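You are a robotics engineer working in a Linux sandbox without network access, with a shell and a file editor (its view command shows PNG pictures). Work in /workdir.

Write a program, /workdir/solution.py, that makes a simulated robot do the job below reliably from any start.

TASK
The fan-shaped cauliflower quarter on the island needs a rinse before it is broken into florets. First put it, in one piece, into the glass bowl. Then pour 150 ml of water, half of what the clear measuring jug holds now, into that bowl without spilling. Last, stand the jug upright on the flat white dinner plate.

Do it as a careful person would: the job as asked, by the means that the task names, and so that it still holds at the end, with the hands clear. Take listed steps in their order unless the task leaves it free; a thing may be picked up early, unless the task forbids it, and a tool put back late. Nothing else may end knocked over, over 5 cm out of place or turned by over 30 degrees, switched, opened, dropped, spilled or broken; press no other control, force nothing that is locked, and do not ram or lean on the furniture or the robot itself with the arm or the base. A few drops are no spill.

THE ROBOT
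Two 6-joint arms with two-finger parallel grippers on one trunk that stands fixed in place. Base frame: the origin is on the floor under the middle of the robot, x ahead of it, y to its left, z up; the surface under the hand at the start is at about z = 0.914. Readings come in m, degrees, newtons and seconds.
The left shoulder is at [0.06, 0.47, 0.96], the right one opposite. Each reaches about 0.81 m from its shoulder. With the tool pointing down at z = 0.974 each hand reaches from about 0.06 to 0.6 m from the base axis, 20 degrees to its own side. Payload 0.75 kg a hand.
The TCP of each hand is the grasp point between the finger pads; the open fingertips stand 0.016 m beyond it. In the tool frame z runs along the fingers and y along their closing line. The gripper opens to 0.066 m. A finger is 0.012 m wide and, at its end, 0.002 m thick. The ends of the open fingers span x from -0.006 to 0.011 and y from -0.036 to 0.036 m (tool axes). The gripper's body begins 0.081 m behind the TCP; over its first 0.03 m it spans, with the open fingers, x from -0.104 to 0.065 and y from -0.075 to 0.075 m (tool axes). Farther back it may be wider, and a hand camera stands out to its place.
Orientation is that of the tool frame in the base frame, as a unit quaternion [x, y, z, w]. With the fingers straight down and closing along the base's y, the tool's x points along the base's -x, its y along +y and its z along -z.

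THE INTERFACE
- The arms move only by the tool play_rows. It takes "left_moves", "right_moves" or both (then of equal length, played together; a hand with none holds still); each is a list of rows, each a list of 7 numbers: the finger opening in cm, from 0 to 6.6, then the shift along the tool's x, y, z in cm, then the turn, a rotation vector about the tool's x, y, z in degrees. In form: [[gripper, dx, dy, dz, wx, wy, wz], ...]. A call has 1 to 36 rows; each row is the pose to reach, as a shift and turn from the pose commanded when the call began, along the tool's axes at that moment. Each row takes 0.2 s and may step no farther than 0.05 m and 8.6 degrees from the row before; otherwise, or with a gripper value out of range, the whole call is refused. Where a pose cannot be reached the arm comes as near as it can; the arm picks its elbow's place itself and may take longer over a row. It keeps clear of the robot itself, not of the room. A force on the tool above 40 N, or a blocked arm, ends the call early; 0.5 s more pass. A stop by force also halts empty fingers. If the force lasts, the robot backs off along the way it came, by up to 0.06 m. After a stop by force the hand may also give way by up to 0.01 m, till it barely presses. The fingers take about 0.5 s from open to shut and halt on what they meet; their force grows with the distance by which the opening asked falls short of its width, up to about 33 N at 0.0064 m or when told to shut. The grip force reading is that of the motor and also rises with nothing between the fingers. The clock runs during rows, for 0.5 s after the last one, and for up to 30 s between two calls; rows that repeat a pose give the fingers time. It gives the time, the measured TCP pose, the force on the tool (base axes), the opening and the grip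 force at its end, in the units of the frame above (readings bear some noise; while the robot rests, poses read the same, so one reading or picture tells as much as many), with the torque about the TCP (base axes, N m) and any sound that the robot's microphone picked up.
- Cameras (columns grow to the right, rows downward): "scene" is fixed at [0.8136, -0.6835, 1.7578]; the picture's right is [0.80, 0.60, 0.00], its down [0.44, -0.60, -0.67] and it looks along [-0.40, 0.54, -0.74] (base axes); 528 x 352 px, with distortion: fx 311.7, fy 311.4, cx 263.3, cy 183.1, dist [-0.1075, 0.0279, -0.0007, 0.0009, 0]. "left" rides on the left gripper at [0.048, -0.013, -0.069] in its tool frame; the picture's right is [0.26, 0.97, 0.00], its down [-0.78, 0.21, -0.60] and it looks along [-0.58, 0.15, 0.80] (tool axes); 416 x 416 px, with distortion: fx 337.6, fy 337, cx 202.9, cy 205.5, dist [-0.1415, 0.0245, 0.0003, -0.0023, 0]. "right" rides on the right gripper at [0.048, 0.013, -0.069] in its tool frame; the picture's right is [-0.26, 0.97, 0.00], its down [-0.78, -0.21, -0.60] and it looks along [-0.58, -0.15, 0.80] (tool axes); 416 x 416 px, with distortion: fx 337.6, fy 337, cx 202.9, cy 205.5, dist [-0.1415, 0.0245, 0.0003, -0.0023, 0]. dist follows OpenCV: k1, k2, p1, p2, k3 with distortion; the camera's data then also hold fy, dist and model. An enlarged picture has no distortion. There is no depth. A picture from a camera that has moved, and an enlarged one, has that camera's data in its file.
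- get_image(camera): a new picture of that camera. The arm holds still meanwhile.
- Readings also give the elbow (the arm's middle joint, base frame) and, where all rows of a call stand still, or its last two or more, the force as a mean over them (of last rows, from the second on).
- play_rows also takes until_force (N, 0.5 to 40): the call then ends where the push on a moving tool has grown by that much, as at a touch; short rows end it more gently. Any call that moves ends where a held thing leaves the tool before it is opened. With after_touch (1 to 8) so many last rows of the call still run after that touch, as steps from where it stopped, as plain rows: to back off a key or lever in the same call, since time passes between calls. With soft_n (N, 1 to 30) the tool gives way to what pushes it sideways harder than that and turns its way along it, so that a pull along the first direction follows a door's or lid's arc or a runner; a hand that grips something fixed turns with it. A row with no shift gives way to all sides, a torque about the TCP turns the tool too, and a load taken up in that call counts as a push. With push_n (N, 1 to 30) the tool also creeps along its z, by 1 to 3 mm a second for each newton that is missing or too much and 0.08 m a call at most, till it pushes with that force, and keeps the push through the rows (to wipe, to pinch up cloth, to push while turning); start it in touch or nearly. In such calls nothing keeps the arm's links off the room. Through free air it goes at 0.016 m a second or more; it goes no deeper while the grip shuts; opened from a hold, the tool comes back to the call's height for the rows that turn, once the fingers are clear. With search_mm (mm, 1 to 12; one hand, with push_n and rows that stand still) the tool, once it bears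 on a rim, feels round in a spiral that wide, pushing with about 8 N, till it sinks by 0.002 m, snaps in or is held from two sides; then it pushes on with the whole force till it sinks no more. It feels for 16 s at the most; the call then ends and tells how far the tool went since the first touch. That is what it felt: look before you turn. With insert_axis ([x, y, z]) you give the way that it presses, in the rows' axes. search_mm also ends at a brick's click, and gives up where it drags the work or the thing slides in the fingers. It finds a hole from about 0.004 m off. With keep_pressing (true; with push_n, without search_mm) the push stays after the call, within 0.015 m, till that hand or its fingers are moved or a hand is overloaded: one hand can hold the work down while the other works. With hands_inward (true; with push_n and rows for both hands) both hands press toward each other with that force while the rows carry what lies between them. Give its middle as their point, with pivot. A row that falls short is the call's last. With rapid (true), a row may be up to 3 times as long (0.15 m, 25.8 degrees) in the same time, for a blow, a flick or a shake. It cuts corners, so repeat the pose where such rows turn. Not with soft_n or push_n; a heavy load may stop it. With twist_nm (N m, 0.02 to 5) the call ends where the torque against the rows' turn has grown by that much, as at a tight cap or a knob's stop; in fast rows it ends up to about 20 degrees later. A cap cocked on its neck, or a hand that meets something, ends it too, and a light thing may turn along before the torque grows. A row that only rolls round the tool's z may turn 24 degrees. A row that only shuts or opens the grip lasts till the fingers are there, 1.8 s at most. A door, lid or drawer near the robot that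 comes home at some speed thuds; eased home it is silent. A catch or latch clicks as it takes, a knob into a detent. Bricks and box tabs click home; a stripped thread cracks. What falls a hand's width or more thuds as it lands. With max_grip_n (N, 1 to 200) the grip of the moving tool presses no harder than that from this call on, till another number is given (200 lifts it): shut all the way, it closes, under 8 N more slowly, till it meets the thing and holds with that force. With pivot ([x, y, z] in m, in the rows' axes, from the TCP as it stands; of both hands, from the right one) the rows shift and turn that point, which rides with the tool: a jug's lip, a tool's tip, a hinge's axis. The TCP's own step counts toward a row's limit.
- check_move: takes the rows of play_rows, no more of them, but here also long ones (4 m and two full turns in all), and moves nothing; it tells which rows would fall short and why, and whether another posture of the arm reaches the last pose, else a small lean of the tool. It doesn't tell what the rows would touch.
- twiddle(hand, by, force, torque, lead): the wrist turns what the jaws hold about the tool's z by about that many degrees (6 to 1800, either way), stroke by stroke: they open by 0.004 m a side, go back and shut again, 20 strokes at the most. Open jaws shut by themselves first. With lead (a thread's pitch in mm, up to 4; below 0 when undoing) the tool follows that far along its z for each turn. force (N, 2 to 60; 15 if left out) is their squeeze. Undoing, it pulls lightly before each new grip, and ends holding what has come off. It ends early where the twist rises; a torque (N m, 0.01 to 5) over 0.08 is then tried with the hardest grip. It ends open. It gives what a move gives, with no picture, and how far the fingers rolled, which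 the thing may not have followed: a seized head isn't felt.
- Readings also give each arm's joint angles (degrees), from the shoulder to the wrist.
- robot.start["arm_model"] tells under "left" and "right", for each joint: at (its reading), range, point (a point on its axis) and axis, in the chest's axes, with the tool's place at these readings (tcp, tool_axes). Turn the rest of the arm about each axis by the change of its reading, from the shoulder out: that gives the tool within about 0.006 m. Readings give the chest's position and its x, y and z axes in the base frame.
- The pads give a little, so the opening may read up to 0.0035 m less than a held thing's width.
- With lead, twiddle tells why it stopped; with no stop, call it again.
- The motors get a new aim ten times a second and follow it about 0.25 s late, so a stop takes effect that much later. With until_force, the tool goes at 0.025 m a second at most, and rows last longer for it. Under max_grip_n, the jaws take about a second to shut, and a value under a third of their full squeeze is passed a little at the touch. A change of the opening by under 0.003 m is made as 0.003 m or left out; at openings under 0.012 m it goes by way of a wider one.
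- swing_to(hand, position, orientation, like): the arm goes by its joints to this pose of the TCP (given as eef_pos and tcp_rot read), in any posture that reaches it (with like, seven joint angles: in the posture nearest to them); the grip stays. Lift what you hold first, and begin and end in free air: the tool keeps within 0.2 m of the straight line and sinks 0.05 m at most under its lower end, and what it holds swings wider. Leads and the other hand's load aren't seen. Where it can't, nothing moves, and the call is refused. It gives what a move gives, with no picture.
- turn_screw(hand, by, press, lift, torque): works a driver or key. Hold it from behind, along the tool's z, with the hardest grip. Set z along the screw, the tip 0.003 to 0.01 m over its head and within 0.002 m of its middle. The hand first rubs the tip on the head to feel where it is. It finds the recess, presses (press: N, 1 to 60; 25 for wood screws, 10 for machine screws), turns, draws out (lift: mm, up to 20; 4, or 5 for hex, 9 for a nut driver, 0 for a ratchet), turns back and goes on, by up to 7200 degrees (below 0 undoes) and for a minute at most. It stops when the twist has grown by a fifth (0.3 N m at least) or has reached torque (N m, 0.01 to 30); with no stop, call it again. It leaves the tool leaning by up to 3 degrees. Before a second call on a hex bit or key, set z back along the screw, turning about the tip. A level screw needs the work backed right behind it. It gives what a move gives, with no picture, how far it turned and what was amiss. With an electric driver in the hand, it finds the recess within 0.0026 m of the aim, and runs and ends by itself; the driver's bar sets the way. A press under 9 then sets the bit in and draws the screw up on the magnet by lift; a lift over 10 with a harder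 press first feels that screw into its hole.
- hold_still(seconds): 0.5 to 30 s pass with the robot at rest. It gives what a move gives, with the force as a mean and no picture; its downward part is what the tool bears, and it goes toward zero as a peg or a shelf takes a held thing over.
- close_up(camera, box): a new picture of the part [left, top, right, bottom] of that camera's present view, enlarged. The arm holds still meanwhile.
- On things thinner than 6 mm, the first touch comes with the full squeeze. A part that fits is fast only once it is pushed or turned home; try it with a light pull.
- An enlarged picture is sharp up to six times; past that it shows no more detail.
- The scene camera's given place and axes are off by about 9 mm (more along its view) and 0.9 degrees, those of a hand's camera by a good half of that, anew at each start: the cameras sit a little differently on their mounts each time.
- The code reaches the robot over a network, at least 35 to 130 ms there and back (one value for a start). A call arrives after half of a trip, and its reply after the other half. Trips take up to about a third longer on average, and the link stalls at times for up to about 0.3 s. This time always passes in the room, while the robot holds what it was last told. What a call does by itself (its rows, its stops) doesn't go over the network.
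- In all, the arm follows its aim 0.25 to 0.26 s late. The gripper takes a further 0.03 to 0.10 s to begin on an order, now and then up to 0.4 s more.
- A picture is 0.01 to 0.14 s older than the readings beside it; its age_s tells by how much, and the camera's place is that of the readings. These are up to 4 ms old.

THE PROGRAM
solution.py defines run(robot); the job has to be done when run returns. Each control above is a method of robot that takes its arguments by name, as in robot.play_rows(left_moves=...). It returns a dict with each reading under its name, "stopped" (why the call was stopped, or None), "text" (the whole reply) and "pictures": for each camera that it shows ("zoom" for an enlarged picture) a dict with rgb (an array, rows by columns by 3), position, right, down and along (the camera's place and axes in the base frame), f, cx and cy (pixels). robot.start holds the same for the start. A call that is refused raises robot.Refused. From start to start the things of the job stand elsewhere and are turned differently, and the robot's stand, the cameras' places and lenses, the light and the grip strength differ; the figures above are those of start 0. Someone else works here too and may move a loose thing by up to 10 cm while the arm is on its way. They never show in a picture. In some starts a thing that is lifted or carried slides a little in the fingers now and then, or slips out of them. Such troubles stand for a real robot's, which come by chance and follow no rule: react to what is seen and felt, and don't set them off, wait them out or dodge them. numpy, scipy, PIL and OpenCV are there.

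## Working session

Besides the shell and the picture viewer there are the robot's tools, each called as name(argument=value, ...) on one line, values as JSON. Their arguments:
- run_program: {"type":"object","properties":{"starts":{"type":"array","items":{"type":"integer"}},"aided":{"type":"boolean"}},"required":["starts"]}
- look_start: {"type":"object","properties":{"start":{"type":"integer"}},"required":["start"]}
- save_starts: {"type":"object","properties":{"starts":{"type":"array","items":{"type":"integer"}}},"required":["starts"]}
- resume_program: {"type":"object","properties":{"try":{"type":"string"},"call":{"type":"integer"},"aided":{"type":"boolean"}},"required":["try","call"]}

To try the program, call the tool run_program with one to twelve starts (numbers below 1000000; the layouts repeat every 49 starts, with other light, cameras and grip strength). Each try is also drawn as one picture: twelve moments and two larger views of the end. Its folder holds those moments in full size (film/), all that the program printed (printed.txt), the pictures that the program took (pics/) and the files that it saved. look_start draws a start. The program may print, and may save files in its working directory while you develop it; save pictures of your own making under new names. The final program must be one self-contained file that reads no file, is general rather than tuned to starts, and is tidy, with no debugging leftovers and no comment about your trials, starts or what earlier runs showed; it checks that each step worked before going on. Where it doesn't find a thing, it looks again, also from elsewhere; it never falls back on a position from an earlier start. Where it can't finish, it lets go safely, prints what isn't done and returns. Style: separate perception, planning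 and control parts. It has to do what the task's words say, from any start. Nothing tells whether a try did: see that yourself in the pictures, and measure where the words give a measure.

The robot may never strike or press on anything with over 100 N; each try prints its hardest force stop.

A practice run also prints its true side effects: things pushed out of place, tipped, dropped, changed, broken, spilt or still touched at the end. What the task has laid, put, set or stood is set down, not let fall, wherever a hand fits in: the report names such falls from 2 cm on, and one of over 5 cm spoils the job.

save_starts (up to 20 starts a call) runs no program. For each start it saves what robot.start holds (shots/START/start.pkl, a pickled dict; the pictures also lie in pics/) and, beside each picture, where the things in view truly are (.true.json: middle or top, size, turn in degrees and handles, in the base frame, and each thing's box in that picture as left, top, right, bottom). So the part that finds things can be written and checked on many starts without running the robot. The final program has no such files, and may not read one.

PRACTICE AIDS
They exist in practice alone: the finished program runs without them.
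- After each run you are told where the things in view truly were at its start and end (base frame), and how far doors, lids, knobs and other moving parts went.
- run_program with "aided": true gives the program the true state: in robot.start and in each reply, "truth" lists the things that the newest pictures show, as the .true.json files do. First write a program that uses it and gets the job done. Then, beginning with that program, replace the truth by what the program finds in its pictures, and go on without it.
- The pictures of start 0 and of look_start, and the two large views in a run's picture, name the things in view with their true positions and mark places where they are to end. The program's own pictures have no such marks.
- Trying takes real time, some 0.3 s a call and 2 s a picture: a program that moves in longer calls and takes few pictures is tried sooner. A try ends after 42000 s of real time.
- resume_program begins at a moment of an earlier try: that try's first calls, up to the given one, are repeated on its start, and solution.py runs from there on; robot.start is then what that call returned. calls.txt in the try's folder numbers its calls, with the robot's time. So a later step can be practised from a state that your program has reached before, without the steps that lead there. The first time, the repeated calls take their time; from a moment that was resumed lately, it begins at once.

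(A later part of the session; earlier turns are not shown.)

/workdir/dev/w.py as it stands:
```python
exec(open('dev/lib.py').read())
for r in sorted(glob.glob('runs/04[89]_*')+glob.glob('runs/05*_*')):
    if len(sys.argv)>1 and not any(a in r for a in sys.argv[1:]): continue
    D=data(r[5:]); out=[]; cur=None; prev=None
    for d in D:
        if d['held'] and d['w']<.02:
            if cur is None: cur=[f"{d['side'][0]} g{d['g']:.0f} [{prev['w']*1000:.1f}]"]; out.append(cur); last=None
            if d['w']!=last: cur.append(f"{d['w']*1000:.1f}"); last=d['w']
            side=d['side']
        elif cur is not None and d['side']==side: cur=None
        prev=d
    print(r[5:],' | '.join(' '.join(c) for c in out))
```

```bash
cd /workdir && cat src/h_control.py src/i_workspace.py
```

```text
# ----------------------------------------------------------------------------
# Control: the hands
# ----------------------------------------------------------------------------


class Setback(Exception):
    """A step did not work out; it may be tried again."""


class Halt(Setback):
    """The robot ended a move early."""


class Stall(Halt):
    """The arm could not follow a row as it was asked."""


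class Link:
    """The robot's controls and its newest readings."""

    def __init__(self, robot):
        self.robot, self.readings = robot, dict(robot.start)

    def call(self, control, **arguments):
        try:
            reply = getattr(self.robot, control)(**arguments)
        except self.robot.Refused as refusal:
            raise Setback(f"{control} was refused: {refusal}") from refusal
        self.readings.update(reply)
        return reply


class Hand:
    """One arm. Its joints are soft and stick, so each is aimed past its goal by as much as it was seen to trail."""

    WIDE = 0.066
    # Degrees by which each joint trails as its angle falls and as it rises, with the wrist half a metre out.
    TRAIL = np.array([(-0.2, -2.2, -0.85, -0.4, -0.35, -0.3), (0.2, 0.0, 0.05, 0.3, 0.15, 0.3)])
    LIFTING = np.array([False, True, True, False, False, False])
    JUG_TRAIL = np.array([(0, -2.0, -0.5, 0, 0, 0), (0, -1.0, -0.35, 0, 0, 0)])

    def __init__(self, link, side):
        self.link, self.side, self.arm = link, side, Arm(side, link.readings)
        self.opening = self.WIDE
        self.home, self.home_posture = self.pose, self.joints
        self.goal = self.aim = self.pose
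        self.trail, self.rising = self.TRAIL, np.zeros(6, bool)
        self.track, self.unloaded = [], None

    def reading(self, name):
        return self.link.readings[f"{self.side}_{name}"]

    @property
    def pose(self):
        return pose(Rotation.from_quat(self.reading("tcp_rot")).as_matrix(), self.reading("eef_pos"))

    @property
    def joints(self):
        return np.delete(self.reading("joint angles"), 2)

    @property
    def width(self):
        return self.reading("gripper_width")

    @property
    def loaded(self):
        return self.unloaded is not None

    @property
    def parked(self):
        return gap(self.goal, self.home)[0] < 0.02

    def balls(self):
        return self.arm.balls([self.pose])[0]

    def check(self, reply):
        if reply["stopped"]:
            self.goal = self.aim = self.pose
            stretched = self.arm.solve([self.pose])[2][0] < Arm.EASY_SPARE
            raise (Stall if stretched and "force" in reply["stopped"] else Halt)(reply["stopped"])

    def play(self, aims, **options):
        for first in range(0, len(aims), 36):
            batch = aims[first:first + 36]
            steps = [inverse(self.aim) @ T for T in batch]
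            rows = [[100 * self.opening, *(100 * T[:3, 3]).tolist(), *rotvec(T).tolist()] for T in steps]
            reply = self.link.call("play_rows", **{f"{self.side}_moves": rows}, **options)
            self.aim = batch[-1]
            self.check(reply)
            if short := re.search(r"out of reach.*?row (\d+).*", reply["text"]):
                self.goal, self.aim = self.pose, batch[int(short[1]) - 1]
                raise Stall(f"the {self.side} hand is {short[0]}")

    def leverage(self, T):
        """How much more each joint trails at this pose: the shoulder's share grows with the reach."""
        wrist = backed(T, Arm.HAND)[:3, 3]
        return np.array([1, max(level_distance(wrist, self.arm.shoulder), 0.2) / 0.5, 1, 1, 1, 1])

    def aims(self, path, careful, turn):
        """What to command so that the tool passes through the path, with no joint turning more than this in a row.

        When a stretched arm lifts one of shoulder and elbow and lowers the other, their friction reads
        as a great force on the tool. There they move in turn.
        """
        passed, *way = self.arm.way([self.pose] + path, self.joints)
        last, aims = passed, []
        for T, joints, spare in zip(path, way, self.arm.solve(path)[2]):
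            moves, lifted = np.abs(joints - passed) > 0.06, np.minimum(joints, passed)
            self.rising, passed = np.where(moves, joints > passed, self.rising), np.where(moves, joints, passed)
            stages = [(joints, self.rising)]
            if self.rising[1] != self.rising[2] and spare < 0.5 * careful:
                stages = [(np.where(self.LIFTING, stage, joints), np.where(self.LIFTING, lowering, self.rising))
                          for stage, lowering in ((lifted, False), (lifted, False), (joints, True), (joints, True))]
            for stage, self.rising in stages:
                rows = np.linspace(last, stage, 2 + int(np.abs(stage - last).max() / turn))[1:]
                aims.extend(rows + np.choose(self.rising, self.trail) * self.leverage(T))
                last = stage
        return through([self.aim] + self.arm.tool_poses(aims), 0.048, 8.4)[1:]

    def paced(self, path, careful):
        """The path in shorter steps where the arm is stretched."""
        steps = np.interp(self.arm.solve(path)[2] / careful, (0.55, 0.8, 1), (0.003, 0.007, 0.03))
        return [T for A, B, step in zip([self.goal] + path, path, steps) for T in between(A, B, step, 8.0)]

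    def follow(self, poses, step=0.03, turn=6.0, rest=1):
        """Move through the poses, by step metres and turn degrees a row, and stay for rest rows.

        Where the arm stalls, it goes on with more care.
        """
        path = through([self.goal] + poses, step, turn)[1:]
        if self.loaded and self.arm.play(self.arm.way([self.pose] + path, self.joints)[1:]) < 0:
            raise Setback(f"the {self.side} wrist cannot turn that far")
        for stalls in range(4):
            careful = Arm.EASY_SPARE * (2.0 if stalls else 1.0 if self.loaded else 0.5)
            path = self.paced(path, careful)
            aims, self.goal = self.aims(path, careful, 4.0 if stalls else 9.0), poses[-1]
            try:
                self.play(aims + aims[-1:] * rest)
                return self.track.extend(path)
            except Halt as halt:
                passed = int(np.argmin([np.dot(gap(T, self.pose), (1, 0.002)) for T in path]))
                self.track.extend(path[:passed])
                path = path[passed:]
                if stalls == 3 or not isinstance(halt, Stall):
                    raise

    def load(self, trail):
        """Begin to carry something under which the joints trail by this much more."""
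        self.track, self.unloaded, self.trail = [self.goal], self.trail, self.trail + trail

    def unload(self):
        if self.loaded:
            self.trail, self.unloaded = self.unloaded, None

    def learn(self):
        """Note how far the joints stayed behind in the last move, which has to have ended in free air."""
        reached, wanted = self.arm.way([self.pose, self.goal], self.joints)
        behind = wanted - reached
        behind[[3, 5]] -= (behind[[3, 5]] - behind[[3, 5]].mean()) * max(0, 1 - abs(wanted[4]) / 20)
        seen = np.clip(np.choose(self.rising, self.trail) + behind / self.leverage(self.goal), -7, 7)
        self.trail = np.array([np.where(self.rising, np.minimum(self.trail[0], seen), seen),
                               np.where(self.rising, seen, np.maximum(self.trail[1], seen))])

    def trim(self, rounds=3, tolerance=0.0015):
        """After a move in free air, correct the aim until the tool is at its goal."""
        for _ in range(rounds):
            distance, angle = gap(self.pose, self.goal)
            if distance > 0.05 or angle > 12:
                raise Setback(f"the {self.side} hand did not get to its goal")
            self.learn()
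            if distance < tolerance and angle < 600 * tolerance:
                return
            self.follow([self.goal])

    def reach(self, T, step=0.015, tolerance=0.0015):
        self.follow([T], step, 5)
        self.trim(tolerance=tolerance)

    def swing(self, T, posture):
        reply = self.link.call("swing_to", hand=self.side, position=T[:3, 3].tolist(),
                               orientation=Rotation.from_matrix(T[:3, :3]).as_quat().tolist(),
                               like=np.insert(posture, 2, 0).tolist())
        self.goal = self.aim = T
        self.check(reply)

    def fingers(self, opening, rows=4, **options):
        self.opening = opening
        self.play([self.aim] * rows, **options)

    def shut(self, force, rows=8):
        self.fingers(0.0, rows, max_grip_n=force)


# ----------------------------------------------------------------------------
# Control: looking around and moving among the things
# ----------------------------------------------------------------------------


class Workspace:
    """The hands, the cameras, and where the things were last seen."""

    MIDDLE, EXTENT = np.array([0.5, 0.0, TABLE]), (0.3, 0.62)
    SURE, ENOUGH, GLIMPSE = 0.5, 0.33, 0.25

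    def __init__(self, robot):
        self.link = Link(robot)
        self.hands = {side: Hand(self.link, side) for side in ("left", "right")}
        self.cameras = Cameras(self.link, self.hands)
        self.things, self.table = {}, None
        self.water = Water()

    @property
    def holder(self):
        return next((hand for hand in self.hands.values() if hand.loaded), None)

    def other(self, hand):
        return self.hands["left" if hand.side == "right" else "right"]

    def travel(self, hand, T, posture):
        """Take an empty hand through free air, moving the other aside if it is in the way."""
        other = self.other(hand)
        legs = free_route(hand.arm, hand.pose, hand.joints, T, posture, self.things, other.balls())
        if legs is None and T is not hand.home and other is not self.holder and not other.parked:
            self.park(other)
            return self.travel(hand, T, posture)
        if legs is None:
            raise Setback(f"the {hand.side} hand has no free way")
        for goal, joints in legs:
            if joints is None:
                hand.follow([goal], rest=0)
            else:
                hand.swing(goal, joints)

    def park(self, hand):
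        if not hand.parked:
            self.travel(hand, hand.home, hand.home_posture)

    def stand_off(self, hand, point, distance, choice=0, like=None, beside=0.0):
        """Aim a hand's camera at the point, or this far beside it; each further choice looks from another side."""
        options = viewpoints(hand.arm, self.cameras.on_tool[hand.side], point, distance, self.things,
                             self.other(hand).balls(), like, beside)
        for _ in range(choice):
            options = [o for o in options if gap(o[0], options[0][0])[0] > 0.15]
        if not options:
            raise Setback(f"the {hand.side} camera has no clear view")
        self.travel(hand, *options[0])
        hand.follow([options[0][0]], rest=2)

    def outline(self, kind):
        return Jug.filled(self.water.level) if kind is Jug else kind.outline

    def fit(self, kind, view, guess, reach):
        """The agreement and pose of a resting thing within reach of a guess."""
        if kind is Jug:
            return fit_jug(view, self.outline(Jug), guess, reach)
        if kind is Quarter:
            return fit_quarter(view, guess, reach)
        return fit_around(view, kind.outline, [guess], reach)

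    def candidates(self, kind, view):
        """Likely places of a thing anywhere in a picture, leaving out those that other things take up."""
        guesses, shape = kind.search(self.MIDDLE + X * 0.3 * (kind is Block), self.water.level)
        found = scan(view, shape, guesses, self.EXTENT, 0.008 if kind is Quarter else 0.005, 12)
        return [T for _, T in found if self.has_room(kind, T)]

    def has_room(self, kind, T):
        if self.table is not None and within(self.table, T) < -0.03:
            return False
        return all(level_distance(T[:3, 3], U[:3, 3]) > 0.7 * (kind.SOLID[0] + other.SOLID[0])
                   for other, U in without(self.things, kind).items() if {kind, other} != {Jug, Plate})

    def enlarged(self, camera, kind, T):
        return self.cameras.view(camera, kind.middle(T), kind.SIZE + 0.04)

    def search(self, camera, kind):
        """Fits of a thing at the likely places in a camera's picture."""
        for place in self.candidates(kind, self.cameras.view(camera))[:3]:
            guess = pose(self.things.get(kind, np.eye(4))[:3, :3], place[:3, 3])
            yield self.fit(kind, self.enlarged(camera, kind, guess), guess, 0.035)

    def fits_in_place(self, camera, kind):
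        if kind in self.things:
            yield self.fit(kind, self.enlarged(camera, kind, self.things[kind]), self.things[kind], 0.035)

    def scene_fits(self, kind):
        yield from self.fits_in_place("scene", kind)
        yield from self.search("scene", kind)

    def all_fits(self, kind):
        """Fits of a thing, from the quickest look to the most thorough; a hand that goes to look also clears the view."""
        yield from self.scene_fits(kind)
        last = self.things[kind][:3, 3] if kind in self.things else self.MIDDLE
        for hand in sorted(self.hands.values(), key=lambda hand: level_distance(hand.arm.shoulder, last)):
            with contextlib.suppress(Setback):
                self.stand_off(hand, last + Y * 0.15 * np.sign(hand.arm.shoulder[1]) * (kind not in self.things), 0.45)
                yield from self.scene_fits(kind)
                yield from self.fits_in_place(hand.side, kind)
                yield from self.search(hand.side, kind)
                self.park(hand)

    def note(self, kind, fits, enough):
        """Note a thing's place from the first sure fit or else the best one; False if none is good enough."""
        best = (0.0, None)
        for fit in fits:
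            best = max(best, fit, key=lambda f: f[0])
            if best[0] > self.SURE:
                break
        if best[0] >= enough:
            self.things[kind] = kind.resting(best[1])
        return best[0] >= enough

    def recheck(self, kind):
        """Note where a resting thing is now, if the scene camera can tell."""
        self.note(kind, self.scene_fits(kind), self.ENOUGH + 0.1)

    def locate(self, kind):
        """Find a resting thing anew, and note where it is."""
        if not self.note(kind, self.all_fits(kind), self.ENOUGH):
            raise Setback(f"the {kind.__name__.lower()} is nowhere to be seen")
        return self.things[kind]

    def survey(self):
        for kind in (Bowl, Plate, Quarter, Jug):
            self.locate(kind)
        view = self.cameras.view("scene")
        for guess in self.candidates(Block, view)[:1]:
            self.things[Block] = Block.resting(fit_near(view, Block.outline, guess, 3)[1])
        self.table = table_outline(view, np.array([T[:2, 3] for T in self.things.values()]))

    def shift(self, by):
        """Move all that is known, and what the scene camera will see, so that it agrees with a hand's readings."""
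        self.cameras.scene_shift += by
        self.things = {kind: shifted(T, by) for kind, T in self.things.items()}
        self.table = np.float32(self.table + by[:2])

    def register(self, kind, T):
        """Note that a hand sees the thing at T, and make the scene camera agree."""
        known = self.things[kind]
        score, seen = fit_around(self.enlarged("scene", kind, known), self.outline(kind), [known], 0.02)
        if score > self.ENOUGH + 0.1 and level_distance(T[:3, 3], seen[:3, 3]) < 0.06:
            self.shift((T - seen)[:3, 3] * (1, 1, 0))
        self.things[kind] = kind.resting(T)

    def gauge(self):
        """Note how much water the standing jug holds, if the scene camera can tell."""
        known = self.things[Jug]
        view = self.enlarged("scene", Jug, known)
        seen = sight_water(view, fit_around(view, self.outline(Jug), [known], 0.02)[1], *self.water.bounds())
        if seen.water_score > self.SURE:
            self.water.note(seen.volume)

    def compare(self, camera, expected, reference):
        """One camera's Sighting of the held jug, placed by what it sees of a resting reference thing."""
        known = self.things[reference]
        if not all(self.cameras.faces(camera, p) for p in (Jug.middle(expected), reference.middle(known))):
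            return UNSEEN
        score, base = fit_around(self.enlarged(camera, reference, known), reference.outline, [known], 0.05)
        if score < self.ENOUGH:
            return UNSEEN
        view = self.enlarged(camera, Jug, expected)
        view.pose = pose(place=known[:3, 3]) @ inverse(upright_turn(base)) @ pose(place=-base[:3, 3]) @ view.pose
        view.doubt = (0.0, 0.3)
        seen = sight_held_jug(view, expected, *self.water.bounds())
        return seen._replace(score=min(score + 0.1, seen.score))

    def relate(self, expected, reference, with_water):
        """A Sighting of the held jug among the resting things: from the scene camera, or else from the other hand."""
        def clarity(seen):
            return min(seen.score, seen.water_score - 0.1) if with_water else seen.score

        self.recheck(reference)
        best, observer = self.compare("scene", expected, reference), self.other(self.holder)
        middle = Jug.middle(expected)
        for choice in range(2):
            if clarity(best) < (self.SURE + 0.1 if with_water and not choice else self.ENOUGH + 0.1):
                with contextlib.suppress(Setback):
                    self.stand_off(observer, middle, 0.42, choice, beside=0.3 * (self.things[reference][:3, 3] - middle))
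                    best = max(best, self.compare(observer.side, expected, reference), key=clarity)
        if clarity(best) < self.ENOUGH:
            raise Setback("the jug is not to be seen well in the hand")
        return best
```

```bash
cd /workdir && cat src/e_find.py src/ee_cameras.py; cat dev/dbg.py
```

```text
# ----------------------------------------------------------------------------
# Perception: finding things in a picture
# ----------------------------------------------------------------------------


def camera_mount_error(view, tool):
    """The correction, in the tool frame, that puts the open fingers where their camera sees them."""
    fits = [align(view, finger_outline, lambda x: tool @ pose(place=x + guess), [0.005] * 3, 10)
            for guess in itertools.product((-0.005, 0, 0.005), (-0.003, 0.003), (0,))]
    return inverse(max(fits, key=lambda T: agreement(view, finger_outline, T))) @ tool


def latitude(view, T, shift=0.02, rise=0.0, spin=15.0, lean=0.0):
    """The poses, as a function of eight unknowns, and their spread, of a thing near T that a camera sees askew."""
    def placed(x):
        near = turned(shifted(T, x[:3]), x[3:6], T[:3, 3] + x[:3])
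        skewed = turned(near, (x[6], x[7], 0), view.eye)
        return shifted(skewed, (near - skewed)[:3, 3] * (1, 1, 0))

    height, tilt = view.doubt
    return placed, [shift, shift, np.hypot(height, rise), lean, lean, spin, tilt, tilt]


def fit_near(view, shape, T, width=8, **freedom):
    """The agreement and pose of a thing near T."""
    fitted = align(view, shape, *latitude(view, T, **freedom), width)
    return agreement(view, shape, fitted), fitted


def fit_around(view, shape, guesses, reach, rise=0.0, **freedom):
    """Like fit_near, for a thing that lies within reach of one of the guesses."""
    distance = np.linalg.norm(guesses[0][:3, 3] - view.eye)
    sway = np.hypot(np.hypot(view.doubt[0], rise), distance * np.radians(view.doubt[1]))
    heights = (0, -1.3 * sway, 1.3 * sway) if sway > 0.03 * distance else (0,)
    step = max(6 / view.scale(guesses[0][:3, 3]), reach / 16)
    found = scan(view, shape, [shifted(T, Z * h) for T in guesses for h in heights], reach, step, 6)
    starts = [T for _, T in found] + guesses[:1]
    return max((fit_near(view, shape, T, 10, rise=rise, **freedom) for T in starts), key=lambda fit: fit[0])


def nudge(view, shape, T, point, reach):
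    """The agreement and pose of a thing near the camera, whose turn is known and whose point is within reach."""
    def fit(start):
        U = align(view, shape, lambda x: turned(shifted(start, x[:3]), x[3:], apply(start, point) + x[:3]),
                  [0.006] * 3 + [1.5] * 3, 4)
        return agreement(view, shape, U), U

    heights = np.arange(-0.6, 0.61, 0.2) * reach
    found = scan(view, shape, [shifted(T, Z * h) for h in heights], reach, 0.002, 12)
    return max((fit(U) for _, U in found + [(0, T)]),
               key=lambda f: f[0] - 0.04 * (np.linalg.norm(apply(f[1], point) - apply(T, point)) / reach) ** 2)


def unskewed(seen, known, tool):
    """Where a thing is that a hand sees at one pose though it is known to be turned as the other.

    Its seeming lean and turn are the error of the wrist's readings, which swings the camera about the tool.
    """
    return turned(seen, rotvec(known @ inverse(seen)), tool[:3, 3])


def fit_quarter(view, guess, reach):
    """Like fit_around, for a quarter in either resting pose; it looks alike in both, so the guessed one is favoured."""
    fits = [fit_around(view, Quarter.outline, spins(Quarter.resting(pose(turn, guess[:3, 3])), range(0, 360, 15)),
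                       reach, lean=1.0) for turn in (np.eye(3), Quarter.PROPPED)]
    return max(fits, key=lambda fit: fit[0] + 0.08 * (Quarter.propped(fit[1]) == Quarter.propped(guess)))


def fit_jug(view, shape, guess, reach):
    """Like fit_around, for a jug that may be turned any way: its body first, then its handle."""
    fit = fit_around(view, shape, spins(guess, range(0, 360, 30)), reach)
    ways = spins(fit[1], range(0, 360, 2))
    scores = []
    for T in ways:
        sides = Jug.BAR.tube(apply(inverse(T), view.eye), Y, *Jug.BAR_SECTION)
        scores.append(np.mean(np.min([view.edge_profiles(*side.seen(view, T), LINE, 2).max(axis=1)
                                      for side in sides], axis=0)))
    peaks = np.where(scores >= ndimage.maximum_filter1d(scores, 11, mode="wrap"), scores, 0)
    fits = [fit_near(view, shape, ways[i], 3, spin=3) for i in np.argsort(-peaks)[:3]]
    return max(fits + [fit], key=lambda f: f[0])


def under_water(T, surface, eye):
    """The pose at which a thing seems to be below a level water surface with this point in it."""
    sine = np.hypot(*unit(eye - surface)[:2])
    scale = np.sqrt((1 - sine ** 2) / (1.333 ** 2 - sine ** 2))
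    return pose(np.diag([1, 1, scale]), Z * surface[2] * (1 - scale)) @ T


Sighting = collections.namedtuple("Sighting", "score pose water_score volume eye")
UNSEEN = Sighting(0.0, None, 0.0, None, None)


def sight_water(view, T, least, most, **freedom):
    """A Sighting of the jug near T, about upright, and of the millilitres in it."""
    placed, spread = latitude(view, T, **freedom)

    def surface(J, level):
        return pose((inverse(upright_turn(J)) @ J)[:3, :3], apply(J, Z * level))

    levels = np.arange(Jug.level(least), Jug.level(most), 0.0007)
    level = max(levels, key=lambda h: agreement(view, Jug.shore(h), surface(T, h), slack=2))
    parts = [(Jug.outline, placed),
             (Jug.shore(level), lambda x: surface(placed(x), level + x[-1])),
             (Jug.far_floor, lambda x: under_water(placed(x), apply(placed(x), Z * (level + x[-1])), view.eye))]
    x = settle(view, parts, spread + [0.004], 4)
    jug, shore, floor = (agreement(view, shape, at(x)) for shape, at in parts)
    volume = Jug.volume(level + x[-1])
    return Sighting(jug, placed(x), (0.75 * shore + 0.25 * floor) * (least < volume < most), volume, view.eye)


def sight_held_jug(view, guess, least, most):
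    """A Sighting of the jug near the guess, from which it may lean away in the fingers.

    It is first sought with water in it, as the shore may pass for the base.
    """
    freedom = dict(rise=0.025, lean=6.0, spin=6.0)

    def sighting(start, width):
        return sight_water(view, fit_near(view, Jug.outline, start, width, **freedom)[1], least, most, **freedom)

    def quality(seen):
        return seen.score + 0.5 * seen.water_score

    best = max((sighting(fit_around(view, Jug.with_shore(Jug.level(volume)), [guess], 0.045, **freedom)[1], 4)
                for volume in np.arange(most - 60, least + 20, -55)), key=quality)
    base = pose(guess[:3, :3], best.pose[:3, 3])
    leans = [(0, 0, 0)] + list(6 * heading(np.arange(0, 360, 60)))
    return max([best] + [sighting(base @ pose(rotation(lean)), 6) for lean in leans], key=quality)


def table_outline(view, feet):
    """The corners of the table's top: the wood around the feet of the things that stand on it."""
    cell = 0.01
    axes = [np.arange(low - 0.3, high + 0.3, cell) for low, high in zip(feet.min(axis=0), feet.max(axis=0))]
    grid = np.stack(np.broadcast_arrays(axes[0][:, None], axes[1], TABLE), -1)
    pixels = view.project(grid)
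    colour = view.sample(pixels)
    among = np.zeros(grid.shape[:2], np.uint8)
    cv2.fillConvexPoly(among, cv2.convexHull(((feet - grid[0, 0, :2]) / cell)[:, ::-1].astype(np.int32)), 1)
    warmth = colour[..., 0] - colour[..., 2]
    bare = (among > 0) & (warmth > np.median(warmth[among > 0]) - 0.1)
    off = colour - np.median(colour[bare & (colour[..., 1] >= np.median(colour[bare][:, 1]))], axis=0)
    wood = (np.abs(off.mean(axis=2)) < 0.2) & (np.ptp(off, axis=2) < 0.2) & view.shows(pixels)
    labels = ndimage.label(ndimage.binary_opening(wood, iterations=2))[0]
    top = np.isin(labels, labels[among > 0]) & (labels > 0)
    return cv2.convexHull(np.vstack([grid[top][:, :2], feet]).astype(np.float32))


def paleness(view, centre, radius):
    """The share of a level disc that shows cauliflower white instead of wood or glass."""
    points = np.vstack([centre + heading(np.arange(0, 360, 15.0)) * r for r in np.linspace(0.2, 1, 5) * radius])
    pixels = view.project(points)
    colour = view.sample(pixels[None])[0]
    wood = np.median(view.sample(view.project(centre + heading(np.arange(0, 360, 5.0)) * 0.13)[None])[0], axis=0)
    shown = view.shows(pixels)
    return np.sum(((colour - wood) @ PALE > 0.15) & shown) / max(shown.sum(), 0.5 * len(points))


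class Cameras:
    """Takes pictures and gives them as Views in the frame in which the hands move."""

    def __init__(self, link, hands):
        self.link, self.hands = link, hands
        self.scene_shift = np.zeros(3)
        self.wide = {name: View(picture) for name, picture in link.readings["pictures"].items()}
        self.scene = self.wide["scene"].pose
        self.mount_error = {side: camera_mount_error(self.wide[side], hand.pose) for side, hand in hands.items()}
        self.on_tool = {side: self.mount_error[side] @ inverse(hand.pose) @ self.wide[side].pose
                        for side, hand in hands.items()}

    def present(self, camera):
        """A View that has the camera's present pose."""
        self.wide[camera].pose = (shifted(self.scene, self.scene_shift) if camera == "scene"
                                  else self.hands[camera].pose @ self.on_tool[camera])
        return self.wide[camera]

    def faces(self, camera, point):
        wide = self.present(camera)
        return wide.frames(wide.project(point), 15)

    def box(self, camera, point, radius):
        """The part of the camera's picture that shows a ball around the point."""
        wide = self.present(camera)
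        half = wide.size / wide.size[1] * np.clip(radius * wide.scale(point), wide.size[1] / 12, wide.size[1] / 2)
        middle = np.clip(wide.project(point), half, wide.size - half)
        return np.concatenate([middle - half, middle + half]).astype(int).tolist()

    def view(self, camera, point=None, radius=None):
        """A new picture, enlarged around the point if one is given."""
        if point is None:
            picture = self.link.call("get_image", camera=camera)["pictures"][camera]
        else:
            picture = self.link.call("close_up", camera=camera, box=self.box(camera, point, radius))["pictures"]["zoom"]
        if camera == "scene":
            view = View(picture)
            view.pose = shifted(view.pose, self.scene_shift)
        else:
            view, tool = View(picture, (0.005, 3.0)), self.hands[camera].pose
            view.pose = tool @ self.mount_error[camera] @ inverse(tool) @ view.pose
            for corners in finger_solids(self.hands[camera].width):
                view.hide_solid(apply(tool, corners))
        for hand in self.hands.values():
            if hand.side != camera:
                view.hide_arm(hand.balls())
        return view




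# ======== debug hooks (dev only) ========
import time as _time, traceback as _tb, pickle as _pk
_S = {'n': 0, 'truth': None, 'space': None, 'k': 0}
_log = open('log.txt', 'w')
def L(*a, show=False):
    s = ' '.join(str(x) for x in a); _log.write(f"[{_S['n']}] {s}\n"); _log.flush()
    if show: print(f"[{_S['n']}]", s)
def mm(v): return (np.asarray(v) * 1000).round().astype(int).tolist()
def tr(name):
    for t in _S['truth'] or []:
        if name in t['name']: return (t['centre'], t['yaw'], t['tilt'], t['foot_top_z'][0])
def desc(T): return f"{T[:3,3].round(3).tolist()} yaw {yaw_of(T):.0f} tilt {tilt_of(T):.1f}"
def _wrap(cls, name):
    def deco(f):
        old = getattr(cls, name)
        setattr(cls, name, lambda self, *a, **k: f(old, self, *a, **k))
    return deco
@_wrap(Link, 'call')
def _(old, self, control, **a):
    r = old(self, control, **a); _S['n'] += 1
    if r.get('truth'): _S['truth'] = r['truth']
    if 'out of reach' in r.get('text',''): L('SHORT', re.search('out of reach.*', r['text'])[0][45:], show=True)
    if r.get('stopped'): L('STOP', r['stopped'][:200]); 'force' in r['stopped'] or print(_S['n'], r['stopped'][11:60])
    return r
@_wrap(Cameras, 'view')
def _(old, self, camera, *a):
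    v = old(self, camera, *a); v.tag = f"{_S['n']:03d}{camera[0]}"
    _pk.dump(dict(pose=v.pose, focal=v.focal, centre=v.centre, lens=v.lens, doubt=v.doubt, png=cv2.imencode('.png', v.rgb)[1], hidden=np.packbits(v.hidden), truth=_S['truth'], extra={k: (h.pose, h.width, h.joints) for k, h in self.hands.items()}), open(f'v{v.tag}.pkl', 'wb'))
    return v
def _dump(view, shape, T, score):
    if not hasattr(view, 'im') or view.im.shape != view.rgb.shape:
        view.im = view.rgb[:, :, ::-1].copy(); view.im[view.hidden, 0] = 120; view.row = 0
    for c in outline_of(shape, view, T):
        for u, v in np.round(c.seen(view, T)[0]).astype(int):
            if 0 <= u < view.im.shape[1] and 0 <= v < view.im.shape[0]: view.im[v:v + 2, u:u + 2] = (0, 0, 255)
    view.row += 1; cv2.putText(view.im, f'{score:.2f}', (3, 14 + 14 * view.row), 0, .45, (0, 255, 0), 1)
    cv2.imwrite(f'o{view.tag}.jpg', view.im)
_depth = [0]
def _fitter(name, shape_of):
    old = globals()[name]
    def f(view, *a, **k):
        _depth[0] += 1
        try: r = old(view, *a, **k)
        finally: _depth[0] -= 1
        if not _depth[0] and hasattr(view, 'tag'):
            g = a[0] if name == 'fit_quarter' else a[1]; g = g[0] if isinstance(g, list) else g
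            shape = shape_of(a); _dump(view, shape, r[1], r[0]); L('  fit', view.tag, getattr(shape, '__qualname__', '').split('.')[0], f'{r[0]:.2f}', desc(r[1]), 'd', mm((r[1] - g)[:3, 3]), rotvec(r[1] @ inverse(g)).round(1).tolist())
            _pk.dump((name, g, r), open(f'f{view.tag}_{view.row}.pkl', 'wb'))
        return r
    globals()[name] = f
for _n in ('fit_near', 'fit_around', 'fit_jug', 'nudge'): _fitter(_n, lambda a: a[0])
_fitter('fit_quarter', lambda a: Quarter.outline)
_shj = sight_held_jug
def sight_held_jug(view, g, *a):
    _depth[0] += 1
    try: r = _shj(view, g, *a)
    finally: _depth[0] -= 1
    _dump(view, Jug.with_shore(Jug.level(r.volume)), r.pose, r.score); _pk.dump(('held', g, (r.score, r.pose), view.pose, a), open(f'f{view.tag}_{view.row}.pkl', 'wb')); L('  level', view.tag, f'{r.score:.2f} {r.water_score:.2f} {r.volume:.0f} ml'); return r
@_wrap(Water, 'note')
def _(old, self, left):
    old(self, left); L(f'  water {left:.0f} goal {self.goal:.0f}'); _S.setdefault('ml', []).append(('' if _S['space'].holder else 't') + f'{left:.0f}')
_pl = paleness
def paleness(*a):
    r = _pl(*a); L('  pale', round(r, 2)); return r
def _step(cls, name, show=False):
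    @_wrap(cls, name)
    def _(old, self, *a, **k):
        L(name, '...'); _S['space'] = self if isinstance(self, Workspace) else self.space
        if name != 'let_go': _S['trace'] = {'prop_up': 'quarter', 'set_down': 'jug'}.get(name)
        try: r = old(self, *a, **k)
        except Setback as e: L(name, 'SETBACK', str(e)[:120], show=False); raise
        sp = self if isinstance(self, Workspace) else self.space; h = sp.holder or getattr(self, 'hand', None)
        L(name, 'ok', f"t={sp.link.readings['time']:.0f}", '' if h is None else f"w={h.width} g={h.reading('grip_force')} err={mm((h.pose - h.goal)[:3, 3])} F={np.linalg.norm(h.reading('contact_force')):.0f} q={h.joints.round().tolist()}", r if isinstance(r, (float, bool, np.bool_)) else '', tr('quarter' if cls is QuarterJob else 'jug'), show=show)
        return r
for _n in ('step', 'done', 'prop_up', 'pinch', 'bring_over_bowl', 'lower', 'move_into_bowl', 'recover'): _step(QuarterJob, _n)
for _n in ('step', 'done', 'take', 'turn', 'lift', 'carry', 'close_in', 'tilt', 'set_down', 'let_go', 'recover'): _step(JugJob, _n)
_step(Workspace, 'survey')
@_wrap(JugJob, 'plan')
def _(old, self, *a):
    c = old(self, *a); L('plan', c.grip.arm.side, 'handle' if c.grip.carries else 'rim', c.side, desc(c.path[-1]), 'h', round(c.path[1][2, 3] - TABLE, 2)); return c
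@_wrap(Water, 'next_tilt')
def _(old, self):
    r = old(self); L(f'left {self.left:.0f} goal {self.goal:.0f} next {r:.1f}'); return r
@_wrap(Link, 'call')
def _(old, self, control, **a):
    r = old(self, control, **a)
    if control == 'hold_still' and a['seconds'] > 3: L('  still', tr('jug'))
    elif control == 'play_rows' and _S.get('trace'):
        h = _S['space'].hands['left' if 'left_moves' in a else 'right']; L('   >', tr(_S['trace']), 'err', mm((h.pose - h.goal)[:3, 3]))
    return r
@_wrap(QuarterJob, 'choose_hand')
def _(old, self, Q, m):
    r = old(self, Q, m); L('choose', m.__name__, r[0].side, round(gap(r[1], getattr(m, 'STRAIGHT', r[1]))[1])); return r
@_wrap(JugJob, 'adjust')
def _(old, self, seen, point, limit):
    sp = self.space; exp = self.hand.pose @ inverse(self.held); s0 = sp.cameras.scene_shift.copy(); r = old(self, seen, point, limit); J = self.hand.pose @ inverse(self.held); ref = Bowl if np.any(point) else Plate
    e = ''
    if _S['truth']:
        t, b = tr('jug'), tr('bowl' if ref is Bowl else 'plate')
        e = f"err {mm(apply(J, (.012, 0, .072)) - sp.things[ref][:3, 3] * (1, 1, 0) - t[0] + np.multiply(b[0], (1, 1, 0)))} z seen/fk {mm([apply(T, (.012, 0, .072))[2] - t[0][2] for T in (seen.pose, exp)])} yaw {wrap(yaw_of(seen.pose) - t[1]):.0f} tilt {tilt_of(seen.pose):.1f}/{t[2]}"
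    L('  REL', f"{seen.score:.2f} slid {(self.slid+self.misread*(ref is Bowl))*1000:.0f} {e} chg {rotvec(inverse(exp) @ seen.pose).round(1).tolist()} shift {mm(sp.cameras.scene_shift - s0)[:2]} w {self.hand.width}")
    return r
@_wrap(JugJob, 'shut_at')
def _(old, self, tool, *a):
    r = old(self, tool, *a); L('  width', r, 'at', mm(self.hand.pose[:3, 3]), tr('jug')); return r
_data = open('data.pkl', 'wb')
@_wrap(Hand, 'check')
def _(old, self, reply):
    _pk.dump(dict(n=_S['n'], side=self.side, aim=self.aim, goal=self.goal, pose=self.pose, q=self.joints, f=self.reading('contact_force'), m=self.reading('wrist_torque'), w=self.width, g=self.reading('grip_force'), held=_S['space'].holder is self, stop=reply['stopped'], text=reply['text'], trail=self.trail, truth=_S['truth']), _data); _data.flush()
    return old(self, reply)
_run = run
def run(robot):
    _S['truth'] = robot.start.get('truth')
    try: _run(robot); _end()
    except Exception: L(_tb.format_exc()); L(_tb.format_exc().strip().split('\n')[-1][:150], show=True)
def _end():
    sp = _S['space']; sp.locate(Jug); sp.gauge(); print('ml', *_S.get('ml', []), f'goal {sp.water.goal:.0f}')
@_wrap(JugJob, 'inspect')
def _(old, self, hand, carry):
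    r = old(self, hand, carry); t = tr('jug')
    if t: L('  inspect err', mm((self.space.things[Jug][:3, 3] - t[0] + .012 * heading(t[1]))[:2]), round(wrap(yaw_of(self.space.things[Jug]) - t[1])), 'from', mm(apply(inverse(r @ carry.grip.tool), hand.pose[:3, 3])), round(gap(r @ carry.grip.tool, hand.pose)[1]), t)
    return r
```

```bash
cd /workdir; python3 dev/w.py 049 | cut -c1-220 | head -70
```

```text
049_start78 r g33 [9.7] 10.1 8.6 8.2 0.0
049_start79 r g20 [10.2] 10.9 10.2 | l g20 [10.6] 10.6 10.9 11.2 9.9 10.2 10.6 10.9 10.6 9.9 9.6 9.9 9.6 9.9 9.6 | r g20 [9.9] 9.6
049_start80 r g33 [9.9] 9.7 | l g33 [9.7] 9.7 9.5 | r g33 [9.7] 9.5 9.7
049_start82 l g23 [9.8] 11.2 10.1 9.8 9.0 0.0
049_start83 r g25 [9.7] 9.7 10.4 10.5 | l g25 [9.9] 9.9 9.7 9.5 9.7 9.5 9.7 9.5 | r g25 [9.7] 9.5 9.7
049_start84 r g26 [9.9] 9.9 | l g26 [9.9] 10.3 9.9 | l g26 [9.9] 9.7 9.4 9.7 | r g26 [9.9] 9.7
049_start85 l g30 [9.9] 10.4 9.9 9.7 9.5 | r g30 [9.9] 9.5
049_start86 r g22 [9.9] 9.9 10.2 | l g22 [9.6] 10.5 10.9 11.8 11.2 10.2 10.5 9.9 10.2 9.9 9.6 9.9 9.6 9.3 | r g22 [9.6] 9.9 9.6
049_start87 l g22 [10.0] 10.5 10.7 10.5 9.7 10.0 10.3 10.0 9.7 | r g22 [9.7] 9.7
049_start88 l g23 [9.9] 9.9 9.7 | r g24 [9.7] 9.7
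049_start89 r g20 [10.1] 11.0 11.2 11.4 9.9 | l g20 [9.9] 11.4 11.5 11.7 11.8 11.0 9.9 10.2 9.8 | r g20 [9.8] 9.6
049_start91 r g33 [9.8] 9.5 | l g33 [9.8] 9.8 9.5 | r g34 [9.5] 9.5
```

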